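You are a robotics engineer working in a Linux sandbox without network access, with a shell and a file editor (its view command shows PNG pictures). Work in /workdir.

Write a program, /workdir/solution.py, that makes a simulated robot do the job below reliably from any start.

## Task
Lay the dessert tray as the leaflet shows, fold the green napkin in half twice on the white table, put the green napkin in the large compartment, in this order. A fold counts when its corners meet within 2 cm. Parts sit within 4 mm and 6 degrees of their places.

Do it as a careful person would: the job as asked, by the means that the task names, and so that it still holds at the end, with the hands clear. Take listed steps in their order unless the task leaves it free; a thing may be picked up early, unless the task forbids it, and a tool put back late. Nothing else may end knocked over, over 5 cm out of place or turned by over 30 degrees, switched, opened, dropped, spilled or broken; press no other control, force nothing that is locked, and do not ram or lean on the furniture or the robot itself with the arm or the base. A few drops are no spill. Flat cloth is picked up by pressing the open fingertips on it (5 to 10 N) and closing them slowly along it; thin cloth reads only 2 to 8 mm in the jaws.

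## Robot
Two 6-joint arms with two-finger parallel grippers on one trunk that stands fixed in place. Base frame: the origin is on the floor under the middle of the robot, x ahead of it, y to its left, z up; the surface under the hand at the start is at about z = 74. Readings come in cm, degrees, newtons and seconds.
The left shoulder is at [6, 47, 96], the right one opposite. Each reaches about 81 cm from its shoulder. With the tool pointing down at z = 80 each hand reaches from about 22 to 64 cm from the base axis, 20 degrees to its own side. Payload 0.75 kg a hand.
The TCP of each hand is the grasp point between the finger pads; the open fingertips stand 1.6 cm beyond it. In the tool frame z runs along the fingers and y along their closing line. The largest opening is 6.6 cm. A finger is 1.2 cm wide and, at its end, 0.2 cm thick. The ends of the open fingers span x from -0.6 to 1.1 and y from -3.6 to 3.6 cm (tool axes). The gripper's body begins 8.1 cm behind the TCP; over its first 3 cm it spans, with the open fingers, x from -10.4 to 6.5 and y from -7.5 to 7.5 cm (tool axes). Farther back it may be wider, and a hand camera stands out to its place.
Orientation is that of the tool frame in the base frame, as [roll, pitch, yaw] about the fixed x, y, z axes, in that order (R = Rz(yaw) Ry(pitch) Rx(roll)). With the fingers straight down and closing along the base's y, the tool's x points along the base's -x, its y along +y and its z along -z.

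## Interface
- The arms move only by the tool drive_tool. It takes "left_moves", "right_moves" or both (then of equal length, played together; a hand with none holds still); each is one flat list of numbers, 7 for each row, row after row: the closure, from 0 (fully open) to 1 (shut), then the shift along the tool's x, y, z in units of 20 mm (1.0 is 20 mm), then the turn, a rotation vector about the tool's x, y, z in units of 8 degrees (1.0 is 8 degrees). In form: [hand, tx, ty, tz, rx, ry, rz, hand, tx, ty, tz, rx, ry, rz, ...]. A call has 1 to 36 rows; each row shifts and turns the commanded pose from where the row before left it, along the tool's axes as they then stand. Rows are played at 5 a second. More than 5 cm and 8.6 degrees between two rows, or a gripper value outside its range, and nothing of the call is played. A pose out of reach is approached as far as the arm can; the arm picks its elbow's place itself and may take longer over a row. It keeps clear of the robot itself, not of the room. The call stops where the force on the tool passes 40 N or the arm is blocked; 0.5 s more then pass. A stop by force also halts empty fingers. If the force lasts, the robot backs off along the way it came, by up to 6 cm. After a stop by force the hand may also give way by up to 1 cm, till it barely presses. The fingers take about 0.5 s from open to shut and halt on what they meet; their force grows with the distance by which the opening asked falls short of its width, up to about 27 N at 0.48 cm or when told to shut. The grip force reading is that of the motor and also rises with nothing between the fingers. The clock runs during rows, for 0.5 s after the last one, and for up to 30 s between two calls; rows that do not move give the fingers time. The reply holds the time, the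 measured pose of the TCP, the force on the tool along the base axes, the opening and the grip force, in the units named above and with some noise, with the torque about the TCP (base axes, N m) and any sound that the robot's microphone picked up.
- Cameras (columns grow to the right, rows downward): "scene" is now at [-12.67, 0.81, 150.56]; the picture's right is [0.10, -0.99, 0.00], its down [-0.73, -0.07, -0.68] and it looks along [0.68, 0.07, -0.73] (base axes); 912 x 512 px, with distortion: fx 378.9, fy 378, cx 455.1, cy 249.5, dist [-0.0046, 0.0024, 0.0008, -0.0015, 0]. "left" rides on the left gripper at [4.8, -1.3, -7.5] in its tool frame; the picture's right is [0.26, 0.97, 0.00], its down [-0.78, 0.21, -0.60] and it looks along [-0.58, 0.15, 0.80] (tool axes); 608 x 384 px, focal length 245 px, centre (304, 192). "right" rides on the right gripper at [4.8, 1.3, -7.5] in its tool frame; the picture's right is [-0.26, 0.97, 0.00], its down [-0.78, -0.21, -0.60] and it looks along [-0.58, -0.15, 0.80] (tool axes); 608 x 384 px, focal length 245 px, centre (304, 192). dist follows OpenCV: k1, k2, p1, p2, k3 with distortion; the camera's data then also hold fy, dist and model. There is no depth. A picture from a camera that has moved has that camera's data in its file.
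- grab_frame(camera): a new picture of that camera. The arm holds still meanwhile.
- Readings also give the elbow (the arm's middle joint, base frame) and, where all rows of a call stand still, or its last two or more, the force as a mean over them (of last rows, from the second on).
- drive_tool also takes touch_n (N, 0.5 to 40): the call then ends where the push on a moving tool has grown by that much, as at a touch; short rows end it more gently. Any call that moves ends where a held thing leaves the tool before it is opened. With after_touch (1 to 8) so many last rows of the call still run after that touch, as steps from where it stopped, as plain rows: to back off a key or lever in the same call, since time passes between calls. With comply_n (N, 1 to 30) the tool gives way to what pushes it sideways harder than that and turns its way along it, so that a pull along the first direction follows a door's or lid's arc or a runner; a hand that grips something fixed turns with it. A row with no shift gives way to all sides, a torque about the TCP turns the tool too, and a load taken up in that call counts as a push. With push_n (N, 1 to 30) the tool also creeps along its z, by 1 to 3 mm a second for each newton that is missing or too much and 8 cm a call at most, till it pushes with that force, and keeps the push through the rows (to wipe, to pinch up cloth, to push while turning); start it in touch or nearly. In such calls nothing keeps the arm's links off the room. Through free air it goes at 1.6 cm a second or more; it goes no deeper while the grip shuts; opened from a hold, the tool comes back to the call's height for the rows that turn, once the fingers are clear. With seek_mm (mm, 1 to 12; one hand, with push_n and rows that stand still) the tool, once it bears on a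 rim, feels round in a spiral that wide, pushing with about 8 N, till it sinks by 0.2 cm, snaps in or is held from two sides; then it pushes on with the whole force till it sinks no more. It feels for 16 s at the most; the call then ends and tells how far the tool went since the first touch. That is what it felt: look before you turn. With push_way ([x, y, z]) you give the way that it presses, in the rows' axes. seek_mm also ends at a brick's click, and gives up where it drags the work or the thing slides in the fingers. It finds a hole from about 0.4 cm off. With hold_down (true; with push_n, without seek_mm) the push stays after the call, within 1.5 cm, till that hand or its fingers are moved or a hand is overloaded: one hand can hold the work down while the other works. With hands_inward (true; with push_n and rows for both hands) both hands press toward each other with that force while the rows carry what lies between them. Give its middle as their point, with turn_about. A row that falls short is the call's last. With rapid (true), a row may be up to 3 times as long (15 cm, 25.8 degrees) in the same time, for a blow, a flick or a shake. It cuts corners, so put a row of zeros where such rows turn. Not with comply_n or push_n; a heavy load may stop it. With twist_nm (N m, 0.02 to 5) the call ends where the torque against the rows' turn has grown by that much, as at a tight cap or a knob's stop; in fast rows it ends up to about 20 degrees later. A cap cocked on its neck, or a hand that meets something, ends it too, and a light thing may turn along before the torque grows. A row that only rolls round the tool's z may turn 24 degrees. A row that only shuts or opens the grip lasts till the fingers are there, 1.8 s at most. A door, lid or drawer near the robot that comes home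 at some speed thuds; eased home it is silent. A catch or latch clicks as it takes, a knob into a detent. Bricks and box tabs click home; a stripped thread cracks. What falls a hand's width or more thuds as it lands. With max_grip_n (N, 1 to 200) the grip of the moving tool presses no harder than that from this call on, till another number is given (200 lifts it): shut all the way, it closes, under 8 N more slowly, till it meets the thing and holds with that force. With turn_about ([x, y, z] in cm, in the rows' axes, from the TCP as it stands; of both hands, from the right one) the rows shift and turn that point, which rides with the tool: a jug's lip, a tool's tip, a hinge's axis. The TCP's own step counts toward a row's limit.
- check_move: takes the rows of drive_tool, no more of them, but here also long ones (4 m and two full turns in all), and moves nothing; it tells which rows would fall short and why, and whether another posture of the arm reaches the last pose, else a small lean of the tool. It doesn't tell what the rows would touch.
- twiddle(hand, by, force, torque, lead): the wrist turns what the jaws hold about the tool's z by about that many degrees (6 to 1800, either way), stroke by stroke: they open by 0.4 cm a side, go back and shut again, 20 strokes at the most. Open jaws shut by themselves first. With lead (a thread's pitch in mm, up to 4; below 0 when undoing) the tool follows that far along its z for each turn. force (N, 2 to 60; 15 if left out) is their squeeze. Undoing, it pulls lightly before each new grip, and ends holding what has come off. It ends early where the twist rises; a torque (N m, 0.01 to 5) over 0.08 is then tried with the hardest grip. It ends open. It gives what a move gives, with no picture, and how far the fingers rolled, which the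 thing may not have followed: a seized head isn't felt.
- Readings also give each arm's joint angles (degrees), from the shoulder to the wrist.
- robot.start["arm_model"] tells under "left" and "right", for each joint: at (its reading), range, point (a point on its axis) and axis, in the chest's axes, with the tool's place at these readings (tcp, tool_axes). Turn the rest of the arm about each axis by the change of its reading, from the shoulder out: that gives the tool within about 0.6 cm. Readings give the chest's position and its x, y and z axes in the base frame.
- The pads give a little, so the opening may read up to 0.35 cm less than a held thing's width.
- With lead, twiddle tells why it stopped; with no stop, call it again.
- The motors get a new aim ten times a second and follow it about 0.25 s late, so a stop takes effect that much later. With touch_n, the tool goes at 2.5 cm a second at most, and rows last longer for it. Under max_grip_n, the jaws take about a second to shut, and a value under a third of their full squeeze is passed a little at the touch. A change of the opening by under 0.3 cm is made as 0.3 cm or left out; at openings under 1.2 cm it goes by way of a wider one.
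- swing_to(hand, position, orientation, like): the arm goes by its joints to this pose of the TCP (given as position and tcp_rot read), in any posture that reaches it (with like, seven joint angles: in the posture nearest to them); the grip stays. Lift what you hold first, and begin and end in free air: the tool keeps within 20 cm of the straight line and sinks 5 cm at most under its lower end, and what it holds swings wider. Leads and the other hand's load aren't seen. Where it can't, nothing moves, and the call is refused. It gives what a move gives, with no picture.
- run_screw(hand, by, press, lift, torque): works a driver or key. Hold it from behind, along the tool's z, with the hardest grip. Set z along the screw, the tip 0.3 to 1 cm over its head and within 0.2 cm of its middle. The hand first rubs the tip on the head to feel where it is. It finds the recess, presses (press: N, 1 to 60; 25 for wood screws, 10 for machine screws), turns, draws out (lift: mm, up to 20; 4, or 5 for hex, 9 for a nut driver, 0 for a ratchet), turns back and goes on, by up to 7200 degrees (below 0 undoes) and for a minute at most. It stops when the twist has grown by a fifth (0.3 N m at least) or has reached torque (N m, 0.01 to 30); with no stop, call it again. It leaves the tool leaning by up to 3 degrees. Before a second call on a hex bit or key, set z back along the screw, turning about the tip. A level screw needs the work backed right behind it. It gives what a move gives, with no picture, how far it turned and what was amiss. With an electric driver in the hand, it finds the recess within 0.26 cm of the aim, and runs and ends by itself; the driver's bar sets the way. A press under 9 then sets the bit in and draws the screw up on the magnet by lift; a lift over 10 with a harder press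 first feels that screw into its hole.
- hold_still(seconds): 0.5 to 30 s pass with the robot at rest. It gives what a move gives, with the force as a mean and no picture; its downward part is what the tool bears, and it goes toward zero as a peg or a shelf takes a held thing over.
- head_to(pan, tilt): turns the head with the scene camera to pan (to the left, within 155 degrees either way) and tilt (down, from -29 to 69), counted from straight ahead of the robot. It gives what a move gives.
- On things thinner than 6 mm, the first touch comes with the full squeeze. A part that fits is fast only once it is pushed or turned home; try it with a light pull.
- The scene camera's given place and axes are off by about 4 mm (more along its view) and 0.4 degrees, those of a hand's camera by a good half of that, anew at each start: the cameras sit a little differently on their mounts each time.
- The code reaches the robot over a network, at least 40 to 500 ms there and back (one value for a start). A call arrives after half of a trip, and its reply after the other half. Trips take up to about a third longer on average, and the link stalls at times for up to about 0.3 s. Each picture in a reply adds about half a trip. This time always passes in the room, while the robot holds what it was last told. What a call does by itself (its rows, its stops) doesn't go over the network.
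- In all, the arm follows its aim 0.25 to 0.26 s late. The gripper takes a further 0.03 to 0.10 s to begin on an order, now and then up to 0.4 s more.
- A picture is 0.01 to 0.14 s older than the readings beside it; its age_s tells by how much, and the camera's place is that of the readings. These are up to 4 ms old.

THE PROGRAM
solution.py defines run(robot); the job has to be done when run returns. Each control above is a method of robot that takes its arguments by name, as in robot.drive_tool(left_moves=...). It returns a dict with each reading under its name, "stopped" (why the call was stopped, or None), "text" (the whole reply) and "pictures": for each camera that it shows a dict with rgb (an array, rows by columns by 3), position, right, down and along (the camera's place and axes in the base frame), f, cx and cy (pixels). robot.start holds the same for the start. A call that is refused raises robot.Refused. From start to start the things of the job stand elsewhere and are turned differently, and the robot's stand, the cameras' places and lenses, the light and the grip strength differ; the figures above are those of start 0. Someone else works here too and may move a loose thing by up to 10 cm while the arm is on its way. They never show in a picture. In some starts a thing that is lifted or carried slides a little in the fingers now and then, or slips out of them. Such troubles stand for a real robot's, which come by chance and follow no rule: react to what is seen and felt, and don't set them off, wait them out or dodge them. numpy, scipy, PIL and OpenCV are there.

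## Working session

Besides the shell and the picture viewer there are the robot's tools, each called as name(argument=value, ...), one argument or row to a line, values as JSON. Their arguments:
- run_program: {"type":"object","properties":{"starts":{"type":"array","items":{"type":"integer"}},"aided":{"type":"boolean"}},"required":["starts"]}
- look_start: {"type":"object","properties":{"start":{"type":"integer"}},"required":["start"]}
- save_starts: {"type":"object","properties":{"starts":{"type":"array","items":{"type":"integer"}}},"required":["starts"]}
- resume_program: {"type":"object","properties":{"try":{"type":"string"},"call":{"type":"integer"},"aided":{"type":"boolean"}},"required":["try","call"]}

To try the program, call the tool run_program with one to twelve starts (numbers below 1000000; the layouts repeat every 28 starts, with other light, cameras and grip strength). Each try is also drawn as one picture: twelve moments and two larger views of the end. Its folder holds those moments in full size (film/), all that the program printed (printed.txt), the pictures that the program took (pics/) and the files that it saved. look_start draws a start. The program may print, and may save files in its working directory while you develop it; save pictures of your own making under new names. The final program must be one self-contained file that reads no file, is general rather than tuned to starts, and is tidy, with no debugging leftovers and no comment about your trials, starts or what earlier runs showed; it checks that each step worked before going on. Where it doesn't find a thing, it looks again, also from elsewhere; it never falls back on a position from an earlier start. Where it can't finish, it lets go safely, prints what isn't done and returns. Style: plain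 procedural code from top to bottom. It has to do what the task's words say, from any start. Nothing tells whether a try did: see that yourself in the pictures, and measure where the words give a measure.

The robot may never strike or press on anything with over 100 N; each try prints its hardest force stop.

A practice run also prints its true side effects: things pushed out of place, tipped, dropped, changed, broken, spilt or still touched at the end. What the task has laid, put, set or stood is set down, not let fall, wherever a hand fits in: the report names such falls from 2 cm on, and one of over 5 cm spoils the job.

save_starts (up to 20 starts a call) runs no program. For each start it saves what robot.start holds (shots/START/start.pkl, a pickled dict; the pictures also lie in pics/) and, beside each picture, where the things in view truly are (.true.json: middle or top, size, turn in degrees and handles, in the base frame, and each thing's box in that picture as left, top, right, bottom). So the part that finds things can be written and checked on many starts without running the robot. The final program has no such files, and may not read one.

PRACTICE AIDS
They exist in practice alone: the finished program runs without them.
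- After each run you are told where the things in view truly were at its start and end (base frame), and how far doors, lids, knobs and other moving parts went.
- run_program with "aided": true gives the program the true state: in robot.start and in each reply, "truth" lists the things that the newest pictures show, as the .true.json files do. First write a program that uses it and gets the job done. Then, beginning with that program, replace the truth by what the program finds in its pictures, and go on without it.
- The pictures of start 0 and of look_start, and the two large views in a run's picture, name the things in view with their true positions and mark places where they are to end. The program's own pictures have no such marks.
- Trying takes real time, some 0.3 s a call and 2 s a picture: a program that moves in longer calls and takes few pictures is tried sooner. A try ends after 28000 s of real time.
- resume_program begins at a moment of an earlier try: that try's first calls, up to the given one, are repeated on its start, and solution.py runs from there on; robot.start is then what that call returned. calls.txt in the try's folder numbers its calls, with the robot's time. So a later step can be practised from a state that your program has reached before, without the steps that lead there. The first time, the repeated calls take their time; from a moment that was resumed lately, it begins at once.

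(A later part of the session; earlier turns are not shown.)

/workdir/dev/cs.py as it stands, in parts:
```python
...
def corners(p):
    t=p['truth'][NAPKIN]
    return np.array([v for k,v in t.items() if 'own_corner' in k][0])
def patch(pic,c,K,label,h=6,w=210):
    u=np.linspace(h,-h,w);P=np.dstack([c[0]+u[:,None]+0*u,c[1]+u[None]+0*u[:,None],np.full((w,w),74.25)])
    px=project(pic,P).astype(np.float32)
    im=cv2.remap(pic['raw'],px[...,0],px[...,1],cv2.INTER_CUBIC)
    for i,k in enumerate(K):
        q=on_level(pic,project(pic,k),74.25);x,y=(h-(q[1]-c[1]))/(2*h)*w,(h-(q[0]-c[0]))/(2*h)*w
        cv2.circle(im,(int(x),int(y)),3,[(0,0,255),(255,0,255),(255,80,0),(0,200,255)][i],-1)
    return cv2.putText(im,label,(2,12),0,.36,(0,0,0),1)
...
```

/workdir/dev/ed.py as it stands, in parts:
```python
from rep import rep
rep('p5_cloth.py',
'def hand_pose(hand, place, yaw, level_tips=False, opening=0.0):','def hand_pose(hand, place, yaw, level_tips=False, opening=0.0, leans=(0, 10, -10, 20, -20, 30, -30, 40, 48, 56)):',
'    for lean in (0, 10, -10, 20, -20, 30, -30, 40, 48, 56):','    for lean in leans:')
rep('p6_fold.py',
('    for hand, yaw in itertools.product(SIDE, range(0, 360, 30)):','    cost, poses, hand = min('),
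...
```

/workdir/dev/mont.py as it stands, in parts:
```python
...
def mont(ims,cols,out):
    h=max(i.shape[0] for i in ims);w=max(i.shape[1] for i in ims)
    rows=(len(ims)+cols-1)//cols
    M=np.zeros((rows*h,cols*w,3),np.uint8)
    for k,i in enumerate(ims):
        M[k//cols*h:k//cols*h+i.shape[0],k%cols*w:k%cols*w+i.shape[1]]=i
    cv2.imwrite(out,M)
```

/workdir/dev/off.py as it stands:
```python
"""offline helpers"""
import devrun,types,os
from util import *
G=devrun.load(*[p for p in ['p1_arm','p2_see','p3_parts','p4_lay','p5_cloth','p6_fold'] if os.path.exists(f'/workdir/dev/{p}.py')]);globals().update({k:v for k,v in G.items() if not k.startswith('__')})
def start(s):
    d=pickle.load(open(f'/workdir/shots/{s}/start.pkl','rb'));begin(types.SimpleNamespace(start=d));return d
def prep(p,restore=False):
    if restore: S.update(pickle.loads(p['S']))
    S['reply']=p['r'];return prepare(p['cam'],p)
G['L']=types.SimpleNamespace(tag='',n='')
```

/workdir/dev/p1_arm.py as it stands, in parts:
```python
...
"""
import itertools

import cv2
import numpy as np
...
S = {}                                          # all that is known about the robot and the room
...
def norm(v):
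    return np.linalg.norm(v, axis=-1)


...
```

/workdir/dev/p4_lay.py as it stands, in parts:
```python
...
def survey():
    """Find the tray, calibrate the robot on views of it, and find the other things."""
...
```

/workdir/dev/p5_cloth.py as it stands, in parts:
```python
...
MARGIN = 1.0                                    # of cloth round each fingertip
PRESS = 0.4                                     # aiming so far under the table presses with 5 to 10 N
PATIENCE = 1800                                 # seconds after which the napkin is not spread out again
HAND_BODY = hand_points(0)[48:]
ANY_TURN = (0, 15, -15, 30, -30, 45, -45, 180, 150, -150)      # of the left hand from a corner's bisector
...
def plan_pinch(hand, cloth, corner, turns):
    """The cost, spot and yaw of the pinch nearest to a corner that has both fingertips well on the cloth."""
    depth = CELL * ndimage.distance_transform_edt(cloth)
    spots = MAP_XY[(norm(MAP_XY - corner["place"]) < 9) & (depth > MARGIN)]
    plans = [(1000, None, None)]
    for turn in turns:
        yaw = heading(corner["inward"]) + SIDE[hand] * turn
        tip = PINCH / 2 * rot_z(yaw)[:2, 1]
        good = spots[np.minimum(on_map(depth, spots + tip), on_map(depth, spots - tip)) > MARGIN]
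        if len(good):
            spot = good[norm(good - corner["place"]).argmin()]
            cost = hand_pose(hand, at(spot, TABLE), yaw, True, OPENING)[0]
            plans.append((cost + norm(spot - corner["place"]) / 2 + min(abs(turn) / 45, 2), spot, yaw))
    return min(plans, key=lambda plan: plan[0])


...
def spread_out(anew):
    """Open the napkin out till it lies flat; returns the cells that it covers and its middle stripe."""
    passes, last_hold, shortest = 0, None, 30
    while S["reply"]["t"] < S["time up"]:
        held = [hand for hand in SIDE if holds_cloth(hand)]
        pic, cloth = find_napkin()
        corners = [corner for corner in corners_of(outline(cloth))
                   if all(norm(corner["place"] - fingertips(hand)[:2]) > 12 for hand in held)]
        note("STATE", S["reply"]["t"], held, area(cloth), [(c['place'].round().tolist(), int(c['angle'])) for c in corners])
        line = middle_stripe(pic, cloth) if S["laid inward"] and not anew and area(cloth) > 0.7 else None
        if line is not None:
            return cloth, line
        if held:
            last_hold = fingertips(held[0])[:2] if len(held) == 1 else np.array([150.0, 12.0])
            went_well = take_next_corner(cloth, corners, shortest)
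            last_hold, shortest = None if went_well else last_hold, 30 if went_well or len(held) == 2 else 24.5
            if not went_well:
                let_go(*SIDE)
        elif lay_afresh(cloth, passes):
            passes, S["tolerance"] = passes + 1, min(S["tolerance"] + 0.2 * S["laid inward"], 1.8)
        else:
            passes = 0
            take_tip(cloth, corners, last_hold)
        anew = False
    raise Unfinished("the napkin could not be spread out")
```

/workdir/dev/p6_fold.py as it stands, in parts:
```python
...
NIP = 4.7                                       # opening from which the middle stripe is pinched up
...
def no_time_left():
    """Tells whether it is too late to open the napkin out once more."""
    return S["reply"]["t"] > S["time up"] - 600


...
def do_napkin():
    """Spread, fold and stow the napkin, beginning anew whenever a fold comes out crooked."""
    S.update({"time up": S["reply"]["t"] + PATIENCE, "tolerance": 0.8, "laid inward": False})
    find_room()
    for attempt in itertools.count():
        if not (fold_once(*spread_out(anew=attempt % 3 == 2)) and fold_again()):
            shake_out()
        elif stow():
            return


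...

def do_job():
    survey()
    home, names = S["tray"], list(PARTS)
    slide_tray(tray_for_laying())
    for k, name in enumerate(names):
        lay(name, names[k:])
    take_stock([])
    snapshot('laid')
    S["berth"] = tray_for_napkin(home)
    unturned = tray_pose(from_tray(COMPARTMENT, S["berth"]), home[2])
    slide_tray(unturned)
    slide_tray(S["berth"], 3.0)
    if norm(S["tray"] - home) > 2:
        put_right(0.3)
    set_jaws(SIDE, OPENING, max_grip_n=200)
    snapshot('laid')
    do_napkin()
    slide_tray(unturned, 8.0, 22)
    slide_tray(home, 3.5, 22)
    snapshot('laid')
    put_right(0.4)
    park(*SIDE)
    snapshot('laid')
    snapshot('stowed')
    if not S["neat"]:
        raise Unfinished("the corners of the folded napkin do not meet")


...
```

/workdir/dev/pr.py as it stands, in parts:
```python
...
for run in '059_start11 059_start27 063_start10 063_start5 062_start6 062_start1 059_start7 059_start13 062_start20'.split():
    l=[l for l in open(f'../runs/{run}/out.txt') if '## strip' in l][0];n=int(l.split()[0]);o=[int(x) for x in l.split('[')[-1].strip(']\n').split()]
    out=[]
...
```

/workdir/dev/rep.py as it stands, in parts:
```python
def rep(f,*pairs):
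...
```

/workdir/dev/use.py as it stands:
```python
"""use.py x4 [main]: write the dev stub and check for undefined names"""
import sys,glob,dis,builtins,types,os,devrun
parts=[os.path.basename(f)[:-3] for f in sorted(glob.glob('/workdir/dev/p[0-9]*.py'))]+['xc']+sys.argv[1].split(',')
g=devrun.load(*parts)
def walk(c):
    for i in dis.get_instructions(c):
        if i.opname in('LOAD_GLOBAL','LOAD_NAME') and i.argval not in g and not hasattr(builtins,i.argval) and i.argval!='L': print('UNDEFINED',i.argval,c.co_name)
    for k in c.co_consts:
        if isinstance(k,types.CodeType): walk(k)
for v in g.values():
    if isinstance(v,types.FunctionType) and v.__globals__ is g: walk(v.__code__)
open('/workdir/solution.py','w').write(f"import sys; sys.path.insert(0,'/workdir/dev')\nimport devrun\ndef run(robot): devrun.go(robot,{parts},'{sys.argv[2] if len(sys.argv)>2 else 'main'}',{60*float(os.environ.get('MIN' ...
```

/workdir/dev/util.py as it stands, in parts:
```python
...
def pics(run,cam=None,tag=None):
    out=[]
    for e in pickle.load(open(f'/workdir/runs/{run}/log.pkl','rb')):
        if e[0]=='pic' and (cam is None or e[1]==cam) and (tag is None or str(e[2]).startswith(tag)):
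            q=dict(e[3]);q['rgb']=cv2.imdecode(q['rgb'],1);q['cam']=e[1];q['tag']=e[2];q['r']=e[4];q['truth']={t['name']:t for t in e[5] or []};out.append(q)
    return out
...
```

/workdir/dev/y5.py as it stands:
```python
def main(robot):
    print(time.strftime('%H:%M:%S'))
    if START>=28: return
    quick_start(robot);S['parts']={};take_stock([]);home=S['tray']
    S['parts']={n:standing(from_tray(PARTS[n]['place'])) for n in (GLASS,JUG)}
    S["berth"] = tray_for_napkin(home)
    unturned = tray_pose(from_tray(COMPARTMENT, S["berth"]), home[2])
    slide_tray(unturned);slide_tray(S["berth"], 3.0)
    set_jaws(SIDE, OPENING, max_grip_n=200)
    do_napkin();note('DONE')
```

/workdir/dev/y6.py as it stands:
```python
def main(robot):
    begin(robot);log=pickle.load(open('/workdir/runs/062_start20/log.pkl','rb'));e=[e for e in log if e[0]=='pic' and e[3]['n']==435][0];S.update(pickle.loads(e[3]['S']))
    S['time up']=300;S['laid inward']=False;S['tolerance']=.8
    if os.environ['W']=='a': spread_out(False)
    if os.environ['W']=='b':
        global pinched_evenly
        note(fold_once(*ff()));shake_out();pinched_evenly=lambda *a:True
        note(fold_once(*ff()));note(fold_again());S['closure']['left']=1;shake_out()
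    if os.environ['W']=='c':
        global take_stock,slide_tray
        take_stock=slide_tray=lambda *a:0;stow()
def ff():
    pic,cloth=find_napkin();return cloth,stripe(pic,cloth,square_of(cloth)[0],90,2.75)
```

```bash
cd /workdir/dev; python - <<'E'
from rep import rep
rep('p1_arm.py','import itertools\n','import itertools\nimport time\n')
rep('p5_cloth.py',
'''    spots = MAP_XY[(norm(MAP_XY - corner["place"]) < 9) & (depth > MARGIN)]''','''    spots = MAP_XY[(norm(MAP_XY - corner["place"]) < 9) & (depth > MARGIN) & (MAP_XY[..., 0] > NEAREST)]''',
'''PATIENCE = 1800                                 # seconds after which the napkin is not spread out again
''','''NEAREST = 28.0                                  # any nearer, a pinching hand would meet the robot's base
PATIENCE = 20000                                # seconds on the wall clock after which the napkin is not spread out again
''',
'''    while S["reply"]["t"] < S["time up"]:''','''    while time.time() < S["time up"]:''')
rep('p6_fold.py',
'''    return S["reply"]["t"] > S["time up"] - 600''','''    return time.time() > S["time up"] - 2000''',
'''    S.update({"time up": S["reply"]["t"] + PATIENCE, "tolerance": 0.8, "laid inward": False})''','''    S.update({"tolerance": 0.8, "laid inward": False})''',
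'''def do_job():
    survey()''','''def do_job():
    S["time up"] = time.time() + PATIENCE
    survey()''')
rep('y5.py',"    do_napkin();note('DONE')","    global NIP\n    NIP=4.4 if START in (0,4,7,11,17,23) else 4.9\n    S['time up']=time.time()+20000\n    do_napkin();note('DONE')")
rep('y6.py',"S['time up']=300","S['time up']=time.time()+(20 if os.environ['W']=='a' else 9000)")
E
MIN=5 python use.py y6 >/dev/null; grep -n "STATE" ../runs/062_start20/out.txt | tail -12 | cut -c1-50 | tr '\n' '|'; grep -n -E "strip|SWUNG|ready" ../runs/062_start20/out.txt | cut -c1-30| tr '\n' '|'; for w in b; do W=$w python mock.py 20 062_start20 435 435 456 2>&1 | tail -32 | cut -c1-150; done; W=c python mock.py 20 062_start20 471 2>&1 | head -12 | cut -c1-150;  W=a python mock.py 20 062_start20 435 2>&1 | tail -3 | cut -c1-150
```

```text
172:384 STATE 606.2 [] 0.57 [([54.0, -9.0], 60), (|175:394 STATE 632.4 ['left'] 0.4 [([25.0, -2.0], 8|178:404 STATE 662.2 ['left', 'right'] 0.47 [([34.0|181:419 STATE 701.5 [] 0.78 [([29.0, -10.0], 95), |188:435 STATE 741.9 [] 0.85 [([27.0, -7.0], 108), |235:518 STATE 900.1 [] 0.3 [([54.0, -40.0], 122), |238:531 STATE 941.2 [] 0.22 [([25.0, 8.0], 52), ([|242:542 STATE 967.7 ['left'] 0.3 [([32.0, -4.0], 8|245:552 STATE 996.6 ['left', 'right'] 0.56 [([33.0|246:556 STATE 1005.7 [] 0.63 [([52.0, -9.0], 132),|253:571 STATE 1042.8 [] 0.75 [([33.0, -13.0], 88),|259:585 STATE 1084.8 [] 0.78 [([27.0, -7.0], 112),|209:469 ## strip t 797.3 open |212:476 SWUNG [-0.5 -0.2] miss|214:485 ## ready t 830.6 open |220:493 ## ready t 852.2 open |2 FOLD [38.08  8.5 ] 29.12 89.84 58.14 -6.0 [True, True]
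5 differ 0.35
5 differ 0.25
5 shade 89.84 1 left 74 0.99
5 shade 89.84 -1 left 35 0.82
5 shade 89.84 -1 right 57 0.84
5 BORDER -0.6 [ 1. -1.]
5 OFFSETS {'left': np.float64(1.6073572527431662e-15), 'right': np.float64(0.2376088226026882)}
15 press left lean 0 f 0.0 [ 0.15 -0.11 -1.21]
15 press right lean 8 f 0.0 [ 0.5  -0.13 -0.88]
18 EVEN left [ 8.  -8.5] w 0.2
19 EVEN right [ 8.25 -8.5 ] w 0.2
23 ## strip t 58.4 open 0.2 R [ 5.2  8.  -1. ] L [12.5 11.2  0. ] [1 0 2 3]
24 RAGGED left 0.8 0.4
25 RAGGED right 1.1 0.8
26 STRIP [16.   15.25] [7.9 7.5]
26 True
33 FOLD [43.68 12.54] 25.66 90.56 58.14 -6.0 [True, True]
36 differ 2.3
36 differ 3.25
36 False
40 GOAL 0.89 [-1.1  -1.32 -1.28] [[53.1, 28.2], [47.9, 20.2], [40.7, 29.3], [53.2, 40.5]]
  mock: ease left -15 [41.49 -5.96 76.81]
45 SWUNG [-0.75 -2.38] short 0.6 [[53.1, 28.2], [47.9, 20.2], [40.7, 29.3], [53.2, 40.5]]
46 ## square t 128.8 open 0.2 gap 21.0 K [48.7 29.6 74.4] [[4.4, -1.4, -0.2], [-0.8, -9.4, 0.8], [-8.0, -0.2, -0.2], [4.5, 11.0, -0.2]] real 3
46 False
real 3

3 ## ready t 7.8 open 0.2 gap 21.0 K [48.7 29.6 74.4] [[4.4, -1.4, -0.2], [-0.8, -9.4, 0.8], [-8.0, -0.2, -0.2], [4.5, 11.0, -0.2]] real 0
3 YAW -89.09
3 SQUARE [44.31 11.68] [15.21 33.06] 0.91 0.8
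real 0

18 STRIPE 32.1 0.22 89.45 [7.85 7.85 8.53 8.35]
real 1
```

```bash
cd /workdir/dev; W=c timeout 60 python mock.py 20 062_start20 485 2>&1 | head -8 | cut -c1-150; MIN=72 python use.py y5; python - <<'E'
print(open('/workdir/solution.py').read())
E
```

```text
3 ## ready t 7.8 open 0.2 gap 21.0 K [48.7 29.6 74.4] [[4.4, -1.4, -0.2], [-0.8, -9.4, 0.8], [-8.0, -0.2, -0.2], [4.5, 11.0, -0.2]] real 0
3 YAW -90.0
3 SQUARE [43.    3.12] [16.5  16.75] 0.0 0.95
real 0

ok ['p1_arm', 'p2_see', 'p3_parts', 'p4_lay', 'p5_cloth', 'p6_fold', 'xc', 'y5']
import sys; sys.path.insert(0,'/workdir/dev')
import devrun
def run(robot): devrun.go(robot,['p1_arm', 'p2_see', 'p3_parts', 'p4_lay', 'p5_cloth', 'p6_fold', 'xc', 'y5'],'main',4320.0)
```

run_program(
  starts=[0,3,4,5,7,10,11,12,17,19,23,27],
  aided=true,
)

```text
start 0: the program ran to its end; ended at 939 s after 356 calls; force stops 2, the hardest at 40 N; side effects: none; picture: runs/064_start0/film.png
truly, at the start (base frame, cm): dessert tray middle [49.9, -26.4, 75.0], turned -95.0 degrees; mousse glass middle [43.3, 8.3, 77.2], turned 62.0 degrees; cherry middle [34.7, 3.6, 75.0], turned -52.0 degrees; cream jug middle [46.9, -6.0, 76.5], turned -125.0 degrees; jug lid middle [55.7, -5.9, 75.3], turned -72.0 degrees; macaron middle [55.5, 1.4, 75.0], turned -144.0 degrees; small spoon middle [28.4, 12.0, 74.5], turned 133.0 degrees; green napkin middle [46.1, 29.7, 76.3], its own corners [[51.5, 28.7, 74.1], [48.9, 20.3, 74.1], [41.5, 24.0, 74.1], [47.7, 41.0, 74.1]], 21% lying open; white table top [52.5, 10.0, 74.0], turned -90.0 degrees; large compartment top [57.1, -27.1, 74.5], turned -95.0 degrees; dessert tray leaflet middle [71.9, 15.4, 87.3], turned -86.0 degrees
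truly, at the end (base frame, cm): dessert tray middle [47.3, -26.9, 75.0], turned -91.0 degrees; mousse glass middle [60.9, 80.6, 77.2], turned 139.0 degrees; cherry middle [47.7, 82.7, 75.1], turned 40.0 degrees; cream jug middle [38.8, -27.4, 77.5], turned -139.0 degrees; jug lid middle [33.1, -18.5, 76.1], turned -67.0 degrees; macaron middle [42.9, 82.4, 75.0], turned -57.0 degrees; small spoon middle [36.5, 80.0, 74.5], turned -118.0 degrees; green napkin middle [54.7, -27.5, 75.0], its own corners [[48.7, -18.1, 75.4], [50.3, -19.7, 75.0], [49.0, -17.8, 74.9], [52.9, -27.0, 74.8]], 26% lying open; white table top [52.5, 10.0, 74.0], turned -90.0 degrees; large compartment top [54.5, -27.1, 74.5], turned -91.0 degrees

start 3: the program ran to its end; ended at 506 s after 219 calls; force stops 0; side effects: none; picture: runs/064_start3/film.png
truly, at the start (base frame, cm): dessert tray middle [44.5, -46.2, 75.0], turned -172.0 degrees; mousse glass middle [37.2, -13.5, 77.2], turned -76.0 degrees; cherry middle [57.5, 0.5, 75.0], turned -68.0 degrees; cream jug middle [52.5, -15.9, 76.5], turned -86.0 degrees; jug lid middle [45.6, -8.8, 75.3], turned -26.0 degrees; macaron middle [54.4, -5.7, 75.0], turned -67.0 degrees; small spoon middle [35.8, -2.4, 74.5], turned 69.0 degrees; green napkin middle [51.3, 13.0, 76.2], its own corners [[56.7, 10.4, 74.1], [50.6, 3.6, 74.6], [45.9, 7.7, 76.0], [56.3, 22.3, 74.1]], 21% lying open; white table top [57.5, -5.0, 74.0], turned -90.0 degrees; large compartment top [45.5, -53.4, 74.5], turned -172.0 degrees
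truly, at the end (base frame, cm): dessert tray middle [43.7, -55.5, 75.0], turned -100.0 degrees; mousse glass middle [36.6, -47.2, 77.8], turned -43.0 degrees; cherry middle [48.5, 81.5, 75.0], turned 13.0 degrees; cream jug middle [35.5, -54.4, 77.6], turned -39.0 degrees; jug lid middle [30.8, -44.8, 76.1], turned 17.0 degrees; macaron middle [34.0, -61.1, 75.6], turned -21.0 degrees; small spoon middle [27.6, -49.7, 75.9], turned 114.0 degrees; green napkin middle [50.6, -56.1, 74.9], its own corners [[46.7, -46.0, 74.7], [46.6, -45.8, 74.8], [46.1, -45.9, 74.8], [45.7, -46.1, 74.8]], 27% lying open; white table top [57.5, -5.0, 74.0], turned -90.0 degrees; large compartment top [50.9, -56.7, 74.5], turned -100.0 degrees
truly, parts that move: light switch rocker turns from -7 (shut) to 7 (open) degrees: 7 at the start, 7 to 7 on the way, 7 at the end

start 4: the program ran to its end; ended at 1483 s after 558 calls; force stops 0; side effects: dt napkin is still touched; picture: runs/064_start4/film.png
truly, at the start (base frame, cm): dessert tray middle [52.4, -30.1, 75.0], turned 178.0 degrees; mousse glass middle [46.7, 3.4, 77.2], turned 30.0 degrees; cherry middle [56.5, 7.9, 75.0], turned -48.0 degrees; cream jug middle [63.8, -3.2, 76.5], turned -75.0 degrees; jug lid middle [65.8, 10.7, 75.3], turned -36.0 degrees; macaron middle [37.2, 9.6, 75.0], turned 84.0 degrees; small spoon middle [38.9, -1.7, 74.5], turned -95.0 degrees; green napkin middle [58.4, 29.5, 76.5], its own corners [[62.8, 28.7, 74.0], [59.6, 20.1, 74.7], [55.7, 26.5, 78.6], [56.0, 42.4, 74.1]], 18% lying open; white table top [62.5, 10.0, 74.0], turned -90.0 degrees; large compartment top [52.1, -37.4, 74.5], turned 178.0 degrees
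truly, at the end (base frame, cm): dessert tray middle [47.1, -38.5, 75.0], turned -95.0 degrees; mousse glass middle [61.7, 80.8, 77.2], turned 100.0 degrees; cherry middle [47.2, 81.4, 75.0], turned 32.0 degrees; cream jug middle [41.4, -40.5, 77.7], turned 10.0 degrees; jug lid middle [52.2, 80.8, 75.3], turned 36.0 degrees; macaron middle [42.3, 81.9, 75.0], turned 179.0 degrees; small spoon middle [33.8, -38.2, 75.4], turned -50.0 degrees; green napkin middle [34.8, 6.9, 102.1], its own corners [[34.1, 5.0, 85.2], [33.1, -8.3, 106.7], [35.8, 6.6, 92.1], [31.6, 23.0, 105.8]], 18% lying open; white table top [62.5, 10.0, 74.0], turned -90.0 degrees; large compartment top [54.3, -39.2, 74.5], turned -95.0 degrees
or('dev time limit')
                                 ^^^^^^^^^^^^^^^^^^^^^^^^^^^^^^^^^^^^
TimeoutError: dev time limit

start 5: the program ran to its end; ended at 973 s after 417 calls; force stops 1, the hardest at 40 N; side effects: none; picture: runs/064_start5/film.png
truly, at the start (base frame, cm): dessert tray middle [57.8, -28.3, 75.0], turned 75.0 degrees; mousse glass middle [38.1, 0.0, 77.2], turned -117.0 degrees; cherry middle [53.2, -8.0, 75.0], turned -3.0 degrees; cream jug middle [48.7, 4.9, 76.5], turned -57.0 degrees; jug lid middle [41.8, 10.9, 75.3], turned -10.0 degrees; macaron middle [37.3, -8.0, 75.0], turned -42.0 degrees; small spoon middle [25.5, 1.1, 74.5], turned 124.0 degrees; green napkin middle [46.5, 28.4, 76.2], its own corners [[50.8, 26.1, 74.1], [45.1, 19.0, 74.1], [39.9, 27.9, 74.1], [50.4, 42.4, 74.1]], 20% lying open; white table top [52.5, 10.0, 74.0], turned -90.0 degrees; large compartment top [50.8, -26.5, 74.5], turned 75.0 degrees
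truly, at the end (base frame, cm): dessert tray middle [58.2, -30.8, 75.0], turned 70.0 degrees; mousse glass middle [64.7, 77.7, 77.2], turned -15.0 degrees; cherry middle [68.3, -29.9, 75.6], turned -28.0 degrees; cream jug middle [59.5, 81.4, 76.5], turned 20.0 degrees; jug lid middle [52.6, 82.0, 75.3], turned 73.0 degrees; macaron middle [59.0, -27.6, 75.6], turned -48.0 degrees; small spoon middle [62.5, -33.4, 75.1], turned 67.0 degrees; green napkin middle [50.3, -28.9, 75.2], its own corners [[43.7, -18.0, 74.7], [44.8, -28.4, 74.8], [41.6, -25.6, 76.3], [44.2, -18.0, 74.7]], 26% lying open; white table top [52.5, 10.0, 74.0], turned -90.0 degrees; large compartment top [51.4, -28.3, 74.5], turned 70.0 degrees

start 7: the program ran to its end; ended at 1380 s after 555 calls; force stops 2, the hardest at 67 N; side effects: dt napkin is still touched; picture: runs/064_start7/film.png
truly, at the start (base frame, cm): dessert tray middle [51.2, -25.5, 75.0], turned -88.0 degrees; mousse glass middle [50.6, 7.5, 77.2], turned 64.0 degrees; cherry middle [52.6, 14.3, 75.0], turned 97.0 degrees; cream jug middle [61.4, 8.3, 76.5], turned -174.0 degrees; jug lid middle [63.9, -8.5, 75.3], turned -52.0 degrees; macaron middle [59.6, 1.9, 75.0], turned 95.0 degrees; small spoon middle [36.7, 11.4, 74.5], turned -82.0 degrees; green napkin middle [56.0, 28.9, 76.4], its own corners [[60.4, 26.1, 74.1], [52.6, 19.7, 74.3], [48.7, 28.0, 74.1], [64.1, 41.6, 74.1]], 22% lying open; white table top [62.5, 10.0, 74.0], turned -90.0 degrees; large compartment top [58.5, -25.3, 74.5], turned -88.0 degrees
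truly, at the end (base frame, cm): dessert tray middle [47.8, -28.8, 75.0], turned -87.0 degrees; mousse glass middle [60.9, 81.0, 77.2], turned 138.0 degrees; cherry middle [46.4, 82.0, 75.0], turned 169.0 degrees; cream jug middle [56.9, 84.9, 76.0], turned -126.0 degrees; jug lid middle [31.5, -29.5, 76.2], turned -30.0 degrees; macaron middle [41.6, 81.4, 75.0], turned -173.0 degrees; small spoon middle [38.8, 83.4, 74.5], turned 40.0 degrees; green napkin middle [34.2, 8.2, 101.5], its own corners [[36.0, -8.0, 91.0], [33.8, -6.6, 97.4], [33.2, 25.9, 100.9], [38.5, 21.0, 92.8]], 15% lying open; white table top [62.5, 10.0, 74.0], turned -90.0 degrees; large compartment top [55.1, -28.4, 74.5], turned -87.0 degrees
or('dev time limit')
                                 ^^^^^^^^^^^^^^^^^^^^^^^^^^^^^^^^^^^^
TimeoutError: dev time limit

start 10: the program ran to its end; ended at 1420 s after 581 calls; force stops 2, the hardest at 40 N; side effects: none; picture: runs/064_start10/film.png
truly, at the start (base frame, cm): dessert tray middle [57.2, -34.3, 75.0], turned -89.0 degrees; mousse glass middle [56.5, 5.0, 77.2], turned 41.0 degrees; cherry middle [50.6, -16.0, 75.0], turned -168.0 degrees; cream jug middle [48.7, -9.0, 76.5], turned -104.0 degrees; jug lid middle [44.6, 1.2, 75.3], turned -7.0 degrees; macaron middle [63.4, -6.7, 75.0], turned 66.0 degrees; small spoon middle [38.6, 8.5, 74.5], turned -178.0 degrees; green napkin middle [52.2, 31.4, 76.4], its own corners [[56.9, 28.7, 74.1], [53.4, 22.1, 75.4], [47.7, 31.3, 74.1], [56.6, 42.6, 74.1]], 20% lying open; white table top [57.5, 10.0, 74.0], turned -90.0 degrees; large compartment top [64.4, -34.2, 74.5], turned -89.0 degrees
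truly, at the end (base frame, cm): dessert tray middle [51.0, -35.1, 75.0], turned -88.0 degrees; mousse glass middle [62.3, 82.5, 77.2], turned 115.0 degrees; cherry middle [50.6, -16.0, 75.0], turned -168.0 degrees; cream jug middle [42.5, -35.8, 77.1], turned -129.0 degrees; jug lid middle [51.9, 81.9, 75.3], turned 83.0 degrees; macaron middle [39.8, -43.9, 75.8], turned 34.0 degrees; small spoon middle [37.9, 79.7, 74.5], turned -81.0 degrees; green napkin middle [56.4, 3.8, 74.9], its own corners [[67.6, 12.5, 74.1], [66.5, 11.1, 74.4], [52.8, -13.5, 75.2], [53.5, -12.1, 74.1]], 36% lying open; white table top [57.5, 10.0, 74.0], turned -90.0 degrees; large compartment top [58.2, -34.9, 74.5], turned -88.0 degrees; dessert tray leaflet middle [77.0, 19.5, 87.3], turned -90.0 degrees
or('dev time limit')
                                 ^^^^^^^^^^^^^^^^^^^^^^^^^^^^^^^^^^^^
TimeoutError: dev time limit

start 11: the program ran to its end; ended at 1066 s after 441 calls; force stops 0; side effects: none; picture: runs/064_start11/film.png
truly, at the start (base frame, cm): dessert tray middle [48.8, -26.7, 75.0], turned -87.0 degrees; mousse glass middle [45.8, -2.3, 77.2], turned 101.0 degrees; cherry middle [44.2, 12.3, 75.0], turned -165.0 degrees; cream jug middle [30.0, -7.7, 76.5], turned -40.0 degrees; jug lid middle [53.2, 8.9, 75.3], turned -34.0 degrees; macaron middle [38.4, 12.9, 75.0], turned -148.0 degrees; small spoon middle [26.8, 12.5, 74.5], turned 105.0 degrees; green napkin middle [38.7, 30.9, 76.1], its own corners [[44.1, 32.4, 74.1], [42.3, 23.4, 74.5], [34.7, 23.1, 75.9], [40.3, 42.7, 74.1]], 21% lying open; white table top [52.5, 10.0, 74.0], turned -90.0 degrees; large compartment top [56.0, -26.3, 74.5], turned -87.0 degrees; dessert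 tray leaflet middle [71.2, 11.6, 87.3], turned -90.0 degrees
truly, at the end (base frame, cm): dessert tray middle [44.2, -29.8, 75.0], turned -87.0 degrees; mousse glass middle [35.3, -23.2, 77.8], turned 85.0 degrees; cherry middle [48.3, 81.3, 75.0], turned -80.0 degrees; cream jug middle [35.6, -30.8, 77.1], turned -64.0 degrees; jug lid middle [53.7, 80.6, 75.3], turned 50.0 degrees; macaron middle [43.7, 81.0, 75.0], turned -55.0 degrees; small spoon middle [35.6, 80.0, 74.5], turned -147.0 degrees; green napkin middle [51.2, -29.5, 75.1], its own corners [[44.7, -20.0, 74.7], [45.5, -20.4, 74.7], [44.4, -20.6, 74.7], [48.2, -30.7, 75.0]], 26% lying open; white table top [52.5, 10.0, 74.0], turned -90.0 degrees; large compartment top [51.4, -29.4, 74.5], turned -87.0 degrees

start 12: the program ran to its end; ended at 1305 s after 490 calls; force stops 0; side effects: dt napkin is still touched; picture: runs/064_start12/film.png
truly, at the start (base frame, cm): dessert tray middle [48.6, -44.9, 75.0], turned 87.0 degrees; mousse glass middle [56.5, -23.8, 77.2], turned 156.0 degrees; cherry middle [41.3, -18.8, 75.0], turned 5.0 degrees; cream jug middle [45.4, -10.5, 76.5], turned -75.0 degrees; jug lid middle [54.6, -11.4, 75.3], turned 97.0 degrees; macaron middle [44.6, 0.7, 75.0], turned 97.0 degrees; small spoon middle [30.1, -0.8, 74.5], turned 48.0 degrees; green napkin middle [47.4, 19.9, 76.3], its own corners [[51.2, 16.8, 74.1], [44.4, 11.3, 74.3], [41.4, 16.1, 74.1], [56.3, 30.2, 74.1]], 22% lying open; white table top [52.5, 0.0, 74.0], turned -90.0 degrees; large compartment top [41.4, -44.5, 74.5], turned 87.0 degrees; dessert tray leaflet middle [75.0, 1.5, 87.3], turned -90.0 degrees
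truly, at the end (base frame, cm): dessert tray middle [52.3, -44.8, 75.0], turned 87.0 degrees; mousse glass middle [56.5, -23.8, 77.2], turned 156.0 degrees; cherry middle [37.1, -27.8, 75.0], turned -153.0 degrees; cream jug middle [60.7, -44.7, 77.1], turned -118.0 degrees; jug lid middle [66.7, -54.2, 75.9], turned 60.0 degrees; macaron middle [42.4, 81.9, 75.0], turned -168.0 degrees; small spoon middle [68.7, -46.8, 76.1], turned -14.0 degrees; green napkin middle [50.7, 5.2, 82.1], its own corners [[38.1, 13.2, 87.8], [53.2, 22.5, 75.4], [45.4, 0.9, 74.9], [54.1, -7.4, 87.8]], 33% lying open; white table top [52.5, 0.0, 74.0], turned -90.0 degrees; large compartment top [45.0, -44.5, 74.5], turned 87.0 degrees; dessert tray leaflet middle [75.0, 1.5, 87.3], turned -90.0 degrees
or('dev time limit')
                                 ^^^^^^^^^^^^^^^^^^^^^^^^^^^^^^^^^^^^
TimeoutError: dev time limit

start 17: the program ran to its end; ended at 1410 s after 483 calls; force stops 0; side effects: dt napkin is still touched; picture: runs/064_start17/film.png
truly, at the start (base frame, cm): dessert tray middle [55.3, -23.9, 75.0], turned -102.0 degrees; mousse glass middle [59.4, -3.7, 77.2], turned 20.0 degrees; cherry middle [62.2, 9.9, 75.0], turned 58.0 degrees; cream jug middle [49.5, -0.5, 76.5], turned 26.0 degrees; jug lid middle [53.8, 17.8, 75.3], turned 37.0 degrees; macaron middle [40.8, 14.8, 75.0], turned 160.0 degrees; small spoon middle [34.4, 1.0, 74.5], turned -145.0 degrees; green napkin middle [56.1, 34.4, 76.1], its own corners [[60.9, 31.5, 74.1], [54.0, 25.0, 74.4], [50.1, 30.8, 76.0], [64.8, 43.4, 74.1]], 21% lying open; white table top [57.5, 15.0, 74.0], turned -90.0 degrees; large compartment top [62.4, -25.4, 74.5], turned -102.0 degrees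; dessert tray leaflet middle [76.0, 17.2, 87.3], turned -89.0 degrees
truly, at the end (base frame, cm): dessert tray middle [49.6, -27.6, 75.0], turned -101.0 degrees; mousse glass middle [42.5, -18.9, 78.2], turned 8.0 degrees; cherry middle [48.2, 81.8, 75.0], turned 132.0 degrees; jug lid middle [52.9, 82.6, 75.3], turned 107.0 degrees; small spoon middle [38.6, 80.0, 74.5], turned -41.0 degrees; green napkin middle [39.7, 18.1, 75.4], its own corners [[31.7, 11.3, 74.1], [33.5, 8.1, 75.4], [49.0, 34.7, 77.0], [40.1, 22.6, 74.1]], 32% lying open; white table top [57.5, 15.0, 74.0], turned -90.0 degrees; large compartment top [56.7, -29.0, 74.5], turned -101.0 degrees; dessert tray leaflet middle [76.0, 17.2, 87.3], turned -89.0 degrees
truly, parts that move: light switch rocker turns from -7 (shut) to 7 (open) degrees: 7 at the start, 7 to 7 on the way, 7 at the end
or('dev time limit')
                                 ^^^^^^^^^^^^^^^^^^^^^^^^^^^^^^^^^^^^
TimeoutError: dev time limit

start 19: the program ran to its end; ended at 1238 s after 480 calls; force stops 0; side effects: dt napkin is still touched; picture: runs/064_start19/film.png
truly, at the start (base frame, cm): dessert tray middle [41.5, -35.6, 75.0], turned -178.0 degrees; mousse glass middle [53.6, 4.3, 77.2], turned 6.0 degrees; cherry middle [68.1, -14.9, 75.0], turned 120.0 degrees; cream jug middle [50.0, -7.3, 76.5], turned 169.0 degrees; jug lid middle [38.6, 1.8, 75.3], turned 149.0 degrees; macaron middle [45.0, 4.1, 75.0], turned -95.0 degrees; small spoon middle [33.4, -8.3, 74.5], turned -49.0 degrees; green napkin middle [44.3, 26.5, 76.3], its own corners [[51.0, 24.0, 74.1], [47.3, 16.7, 74.7], [36.5, 23.4, 74.1], [53.4, 37.9, 74.1]], 24% lying open; large compartment top [41.8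, -42.8, 74.5], turned -178.0 degrees
truly, at the end (base frame, cm): dessert tray middle [43.2, -44.9, 75.0], turned -100.0 degrees; mousse glass middle [61.3, 83.5, 76.7], turned 118.0 degrees; cherry middle [68.1, -14.9, 75.0], turned 120.0 degrees; cream jug middle [34.8, -43.9, 77.1], turned -124.0 degrees; jug lid middle [51.0, 82.7, 75.3], turned -119.0 degrees; small spoon middle [34.1, -40.3, 75.7], turned 16.0 degrees; green napkin middle [41.8, 20.8, 75.3], its own corners [[26.3, 18.4, 74.1], [42.2, 31.9, 75.0], [37.9, 7.1, 75.9], [43.6, 24.7, 75.7]], 28% lying open; white table top [57.5, 5.0, 74.0], turned -90.0 degrees; large compartment top [50.3, -46.2, 74.5], turned -100.0 degrees; dessert tray leaflet middle [76.5, 10.5, 87.3], turned -90.0 degrees
truly, parts that move: light switch rocker turns from -7 (shut) to 7 (open) degrees: 7 at the start, 7 to 7 on the way, 7 at the end
or('dev time limit')
                                 ^^^^^^^^^^^^^^^^^^^^^^^^^^^^^^^^^^^^
TimeoutError: dev time limit

start 23: the program ran to its end; ended at 1219 s after 447 calls; force stops 1, the hardest at 40 N; side effects: dt napkin is still touched; picture: runs/064_start23/film.png
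truly, at the start (base frame, cm): dessert tray middle [58.2, -38.3, 75.0], turned 80.0 degrees; mousse glass middle [36.9, -15.8, 77.2], turned 90.0 degrees; cherry middle [43.6, -9.2, 75.0], turned 107.0 degrees; cream jug middle [54.9, -18.6, 76.5], turned -154.0 degrees; jug lid middle [59.9, -10.6, 75.3], turned 75.0 degrees; macaron middle [57.0, -3.2, 75.0], turned 27.0 degrees; small spoon middle [25.1, -19.7, 74.5], turned -113.0 degrees; green napkin middle [51.0, 19.8, 76.0], its own corners [[55.7, 14.7, 74.1], [48.9, 8.7, 75.7], [44.3, 25.9, 77.4], [58.0, 29.0, 74.1]], 19% lying open; white table top [52.5, 0.0, 74.0], turned -90.0 degrees; large compartment top [51.1, -37.1, 74.5], turned 80.0 degrees; dessert tray leaflet middle [74.3, 7.5, 87.3], turned -90.0 degrees
truly, at the end (base frame, cm): dessert tray middle [58.3, -37.7, 75.0], turned 82.0 degrees; mousse glass middle [65.3, -45.9, 78.3], turned 47.0 degrees; cream jug middle [62.3, -21.8, 76.5], turned -150.0 degrees; jug lid middle [73.1, -46.5, 76.2], turned 42.0 degrees; small spoon middle [25.1, -19.7, 74.5], turned -113.0 degrees; green napkin middle [53.9, 11.5, 75.3], its own corners [[50.4, -8.0, 75.9], [44.4, 12.2, 74.9], [57.3, 25.2, 74.0], [48.8, 14.3, 75.7]], 33% lying open; white table top [52.5, 0.0, 74.0], turned -90.0 degrees; large compartment top [51.1, -36.6, 74.5], turned 82.0 degrees; dessert tray leaflet middle [74.3, 7.5, 87.3], turned -90.0 degrees
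truly, parts that move: light switch rocker turns from -7 (shut) to 7 (open) degrees: 7 at the start, 7 to 7 on the way, 7 at the end
or('dev time limit')
                                 ^^^^^^^^^^^^^^^^^^^^^^^^^^^^^^^^^^^^
TimeoutError: dev time limit

start 27: the program ran to its end; ended at 483 s after 204 calls; force stops 2, the hardest at 40 N; side effects: none; picture: runs/064_start27/film.png
truly, at the start (base frame, cm): dessert tray middle [48.1, -41.1, 75.0], turned -94.0 degrees; mousse glass middle [32.4, -10.1, 77.2], turned 9.0 degrees; cherry middle [53.5, -1.4, 75.0], turned 46.0 degrees; cream jug middle [45.7, -19.4, 76.5], turned 136.0 degrees; jug lid middle [61.3, -13.3, 75.3], turned -58.0 degrees; macaron middle [59.7, 0.7, 75.0], turned -162.0 degrees; small spoon middle [37.9, 5.8, 74.5], turned 12.0 degrees; green napkin middle [54.4, 22.0, 76.2], its own corners [[60.3, 20.1, 74.1], [53.7, 12.6, 74.4], [49.4, 17.0, 74.2], [60.0, 33.4, 74.1]], 22% lying open; white table top [57.5, 5.0, 74.0], turned -90.0 degrees; large compartment top [55.4, -41.5, 74.5], turned -94.0 degrees
truly, at the end (base frame, cm): dessert tray middle [48.1, -41.1, 75.0], turned -94.0 degrees; mousse glass middle [30.0, -11.0, 77.2], turned 10.0 degrees; cherry middle [36.1, -41.6, 75.7], turned -136.0 degrees; cream jug middle [39.6, -41.0, 77.4], turned 110.0 degrees; jug lid middle [33.3, -33.2, 76.2], turned -63.0 degrees; macaron middle [39.5, 78.7, 75.0], turned -81.0 degrees; small spoon middle [34.9, 84.0, 74.5], turned 102.0 degrees; green napkin middle [54.7, -41.5, 74.9], its own corners [[49.3, -32.2, 74.7], [48.9, -32.1, 74.9], [48.6, -32.5, 74.9], [48.3, -32.4, 75.0]], 26% lying open; white table top [57.5, 5.0, 74.0], turned -90.0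 degrees; large compartment top [55.4, -41.5, 74.5], turned -94.0 degrees
```

```bash
cd /workdir/dev; grep -h STOP ../runs/064*/out.txt | grep -v "held thing\|quick_start" | cut -c1-190; for s in 0 3 4 5 7 10 11 12 17 19 23 27; do echo -n "== $s: "; grep -E "FOLD|EVEN|## strip|RAGGED|STRIP |SWUNG|## square|## stowed" ../runs/064_start$s/out.txt | sed -E 's/^([0-9]+) FOLD.*/\n  F\1/; s/^[0-9]+ EVEN (.)[a-z]+ \[ *([-0-9.]+) +([-0-9.]+) *\].*/\1\2,\3/; s/^[0-9]+ ## strip t ([0-9]+).* R (\[.*\]) L (\[[^]]*\]).*/\n    t\1 R\2 L\3/; s/^[0-9]+ RAGGED (.)[a-z]+/\1/; s/^[0-9]+ STRIP//; s/^[0-9]+ SWUNG.*short ([-0-9.a-z]+).*/sh \1/; s/^[0-9]+ ## (s.).* gap ([0-9.]+).*/\1 \2/' | tr '\n' ' ' | sed -E 's/   F/\n F/g; s/     t/\n    t/g; s/ +/ /g'; echo; done
```

```text
== 0: 
 F176 r5.97,-8.25 r5.92,-4.5 l6.97,-5.26 r5.98,-8.71 
 F279 l6.48,-6. r6.23,-6. 
 t788 R[-1.8 1. 0.8] L[0.6 0.1 0. ] l 1.17 0.6 r 1.63 1.0 [14. 14.25] [7.1 7.6] sh -0.33 sq 9.92 r 2.06 0.6 st 9.99 r 1.86 0.4 
== 3: 
 F131 l6.74,-6.25 r6.5,-6.25 
 t352 R[-0.3 0.2 -0.1] L[-0.1 0.2 0. ] l 0.94 1.0 r 0.78 0.4 [14.5 14.25] [7.3 8. ] sh 0.37 sq 1.22 r 1.13 0.2 st 1.0 st 1.01 r 1.06 0.3 
== 4: 
== 5: 
 F191 l5.14,-6.25 r6.5,-3.25 l6.,-6.23 r6.75,-3.25 r6.75,-3.25 
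 F284 l6.13,-6. r4.42,-6.6 r4.45,-6.5 r5.33,-6.5 
 t772 R[-1.2 0.4 0. ] L[-0.9 0.5 -0.4] l 1.56 1.0 r 0.94 0.6 [14.25 14.5 ] [8.1 8. ] sh 1.77 sh -2.0 sh 0.36 sq 10.02 r 1.42 0.7 st 10.36 st 10.46 r 1.41 0.6 
== 7: 
 F203 l6.48,-6.23 r6.75,-3.64 r6.75,-3.76 r6.75,-4.13 
== 10: 
 F130 l6.25,-4.86 r7.5,-6.5 l6.46,-4.54 l6.5,-4.31 
 F183 l6.49,-4.25 r6.,-3.96 l6.5,-4.75 r6.25,-3.6 l6.5,-4.75 r6.,-3.35 
 F314 l6.25,-5.25 r6.,-7.29 
 t738 R[-1.4 2.6 -1. ] L[-5.8 3.7 0. ] l 1.42 1.5 r 1.03 1.0 [14.5 14.25] [8.1 8.4] sh -0.85 sq 3.18 r 3.61 0.5 
 F525 l6.79,-6. r6.5,-6.5 
 t1321 R[-0.3 0.2 -0.3] L[-0.2 1.3 0. ] l 2.34 3.2 r 1.58 1.2 [15.25 15.5 ] [8.6 8.3] 
 t1334 R[-0.4 0.4 -0.1] L[-0.7 1.5 0.3] l 2.27 3.3 r 1.65 1.0 [14.75 15.25] [8.4 8.2] 
 t1346 R[-0.4 0.4 -0.2] L[-0.8 1.5 0.2] l 2.13 3.1 r 1.65 1.1 [15.25 15.25] [8.6 8.1] 
== 11: 
 F237 l5.98,-7. r6.25,-6.25 
 t644 R[-0.7 0.2 -0.2] L[-0.3 1.4 -1.2] l 1.8 1.6 r 1.62 0.8 [14.25 14.5 ] [8. 8.6] 
 t656 R[-0.4 0.3 -0.3] L[-0.3 1.4 -0.9] l 1.99 1.6 r 1.62 0.8 [14.25 14.25] [8.2 8.6] 
 t668 R[-0.5 0.4 -0.3] L[-0.5 1.5 -1. ] l 2.14 1.5 r 1.53 0.8 [14.25 14.5 ] [8.1 8.5] 
 F366 l6.25,-6.75 r6.75,-6.46 
 t942 R[-1.5 0.4 0.1] L[ 0.2 0.9 -2.3] l 1.2 1.2 r 0.71 0.2 [13.75 14.75] [7.7 8.2] sh -0.37 sq 10.73 r 0.94 0.2 st 11.26 r 0.94 0.3 
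== 12: 
 F124 l6.25,-6.5 r6.,-5. r5.73,-3.42 r5.97,-6.75 
 t424 R[-3.6 1.9 -0.2] L[ 0.3 0.8 -1. ] l 1.66 0.9 r 0.57 0.2 [13.25 14.5 ] [7.7 8.2] sh -0.13 sq 3.8 r 1.71 0.5 st 4.71 r 1.84 1.5 
== 17: 
 F247 l6.25,-6. r6.98,-6. 
 t758 R[-0.5 0.7 0.1] L[0.4 0.1 0.1] l 1.49 0.5 r 2.42 1.5 [15. 14.] [8. 7.6] 
 t773 R[-1.1 1. 0.1] L[ 0. 0. -0.2] l 0.81 0.4 r 2.59 2.4 [15. 14.] [8.1 7.7] 
 t788 R[-1.1 1.2 0.1] L[-0.1 0.1 0.3] l 0.81 0.3 r 2.28 2.4 [15.25 14. ] [8.3 7.8] 
 F378 l5.75,-6.25 r6.,-6.75 
 t1140 R[-0.1 0.2 -0.4] L[0.4 0.2 0.3] l 1.68 0.9 r 1.39 0.8 [14.5 14.25] [8. 8.1] sh 0.05 sq 1.42 r 2.33 1.5 
== 19: 
 F189 l6.71,-6.25 r6.48,-6.5 
 t516 R[0.1 0.2 0. ] L[1.5 1.5 2. ] l 0.89 3.1 r 1.2 0.5 [14.75 15.25] [7.6 8.5] 
 t528 R[0.2 0.3 0. ] L[1.5 1.5 1.8] l 1.2 3.4 r 1.2 0.5 [14.75 15.25] [7.6 8.7] 
 t541 R[-0.2 0.2 0.1] L[1.6 1.4 1.8] l 1.3 3.4 r 1.28 0.6 [14.75 15. ] [7.6 8.4] 
== 23: 
== 27: 
 F98 l6.75,-6.25 r7.,-6. 
 t307 R[0.9 0.1 0.5] L[-0.1 0.4 0.1] l 1.0 0.4 r 1.22 0.5 [15. 14.5] [7.3 7.7] sh 0.42 sq 1.53 r 1.53 0.4 st 1.06 st 1.06 r 1.13 0.3 
```

```bash
cd /workdir/dev; grep -E "GOAL|SWUNG|## square" ../runs/064_start{0,5,11,17,12,3}/out.txt | sed 's/.*064_start//' | cut -c1-170; cat > sw.py <<'E'
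from cs import *
o=[]
for s in (0,5,11,12,17,3):
    run=f'064_start{s}';lines=open(f'../runs/{run}/out.txt').read().split('\n')
    P={p['n']:p for p in pics(run)}
    g=[int(l.split()[0]) for l in lines if ' GOAL ' in l][0];w=[int(l.split()[0]) for l in lines if ' SWUNG ' in l]
    sq=[int(l.split()[0]) for l in lines if '## square' in l][0];rd=[int(l.split()[0]) for l in lines if '## ready' in l][0]
    cl=min(n for n in P if P[n]['tag'].startswith('close'))
    for n in (g,w[0],rd):
        p=P[n];pic=prep(p,True);pic['raw']=bgr(p);o.append(patch(pic,[44,12 if n==g else 4],corners(p),f'{s}:{n}',19 if n==g else 12,330))
    for n in (sq,cl): o.append(cv2.resize(bgr(P[n])[:,112:-112],(330,330)))
mont(o,5,'a.png')
E
python sw.py
```

```text
0/out.txt:305 GOAL 0.66 [0.44 0.44 0.4 ] [[51.0, 29.1], [49.8, -2.8], [51.6, -3.8], [51.7, 29.2]]
0/out.txt:308 SWUNG [-0.75  0.48] short -0.33 [[51.7, -3.4], [49.5, -2.5], [51.5, -4.1], [45.5, 3.8]]
0/out.txt:311 ## square t 816.6 open 0.26 gap 9.92 K [49.6 -1.6 74.5] [[2.2, -1.8, 0.7], [-0.0, -1.0, -0.1], [2.0, -2.6, -0.2], [-4.0, 5.4, -0.3]] real 1865
5/out.txt:341 GOAL -0.74 [-0.24 -0.36 -0.54] [[51.7, -4.7], [52.2, 28.1], [51.3, 28.6], [50.5, -4.3]]
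5/out.txt:343 SWUNG [-0.75 -0.33] short 1.77 [[51.7, -4.8], [51.4, 2.8], [52.0, 1.3], [50.5, -4.5]]
5/out.txt:345 SWUNG [-0.55 -1.14] short -2.0 [[51.6, -4.9], [51.0, 2.3], [52.1, 0.4], [50.6, -4.5]]
5/out.txt:348 SWUNG [-0.55  0.36] short 0.36 [[51.2, -4.7], [48.7, 5.0], [51.0, 3.1], [50.3, -4.4]]
5/out.txt:351 ## square t 814.4 open 0.26 gap 10.02 K [50.1 -0.5 74.5] [[0.6, -4.5, -0.4], [-1.5, 5.3, -0.3], [0.7, 3.3, 1.2], [0.1, -4.0, -0.4]] real 2532
11/out.txt:391 GOAL -1.01 [0.13 0.19 0.21] [[51.1, -5.6], [49.7, -5.2], [51.6, 27.7], [51.5, 27.0]]
11/out.txt:393 SWUNG [-0.75 -0.97] short -0.37 [[50.8, -5.8], [49.3, -5.6], [50.9, -5.3], [44.9, 2.9]]
11/out.txt:396 ## square t 963.9 open 0.26 gap 10.73 K [48.5 -3.6 74.4] [[1.5, -2.6, -0.3], [0.5, -2.2, -0.3], [1.6, -2.0, -0.2], [-3.7, 6.7, 1.0]] real 2812
17/out.txt:405 GOAL 0.86 [0.   0.   0.15] [[51.5, 28.4], [51.2, 28.2], [51.6, -4.6], [51.8, -4.7]]
17/out.txt:408 SWUNG [-0.75  0.1 ] short 0.05 [[51.5, -5.1], [51.4, -3.8], [51.6, -4.6], [51.6, -5.0]]
17/out.txt:411 ## square t 1169.1 open 0.26 gap 1.42 K [51.5 -4.6 74.2] [[-0.0, -0.5, -0.0], [-0.1, 0.9, 0.2], [0.1, 0.0, -0.1], [0.1, -0.4, -0.0]] real 3491
12/out.txt:181 GOAL -1.41 [-0.29 -0.24 -0.1 ] [[50.3, -5.6], [46.8, -3.8], [51.3, 27.8], [50.8, 27.1]]
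12/out.txt:184 SWUNG [-0.75 -0.16] short -0.13 [[50.2, -5.4], [46.9, -3.8], [50.5, -4.2], [50.1, -2.7]]
12/out.txt:187 ## square t 454.3 open 0.26 gap 3.8 K [49.  -4.2 74.4] [[0.8, -1.4, -0.2], [-2.6, 0.3, -0.3], [1.0, -0.2, 0.5], [0.7, 1.3, -0.2]] real 1203
3/out.txt:158 GOAL 1.81 [0.1  0.1  0.14] [[51.4, -4.8], [51.7, -4.9], [51.6, 28.2], [51.5, 28.5]]
3/out.txt:160 SWUNG [-0.75 -1.04] short 0.37 [[51.4, -4.7], [51.6, -5.0], [52.1, -4.6], [52.3, -4.0]]
3/out.txt:163 ## square t 375.5 open 0.27 gap 1.22 K [51.6 -4.7 74.2] [[-0.4, -0.1, -0.1], [-0.2, -0.4, 0.0], [0.2, -0.0, 0.0], [0.5, 0.6, 0.1]] real 883
```

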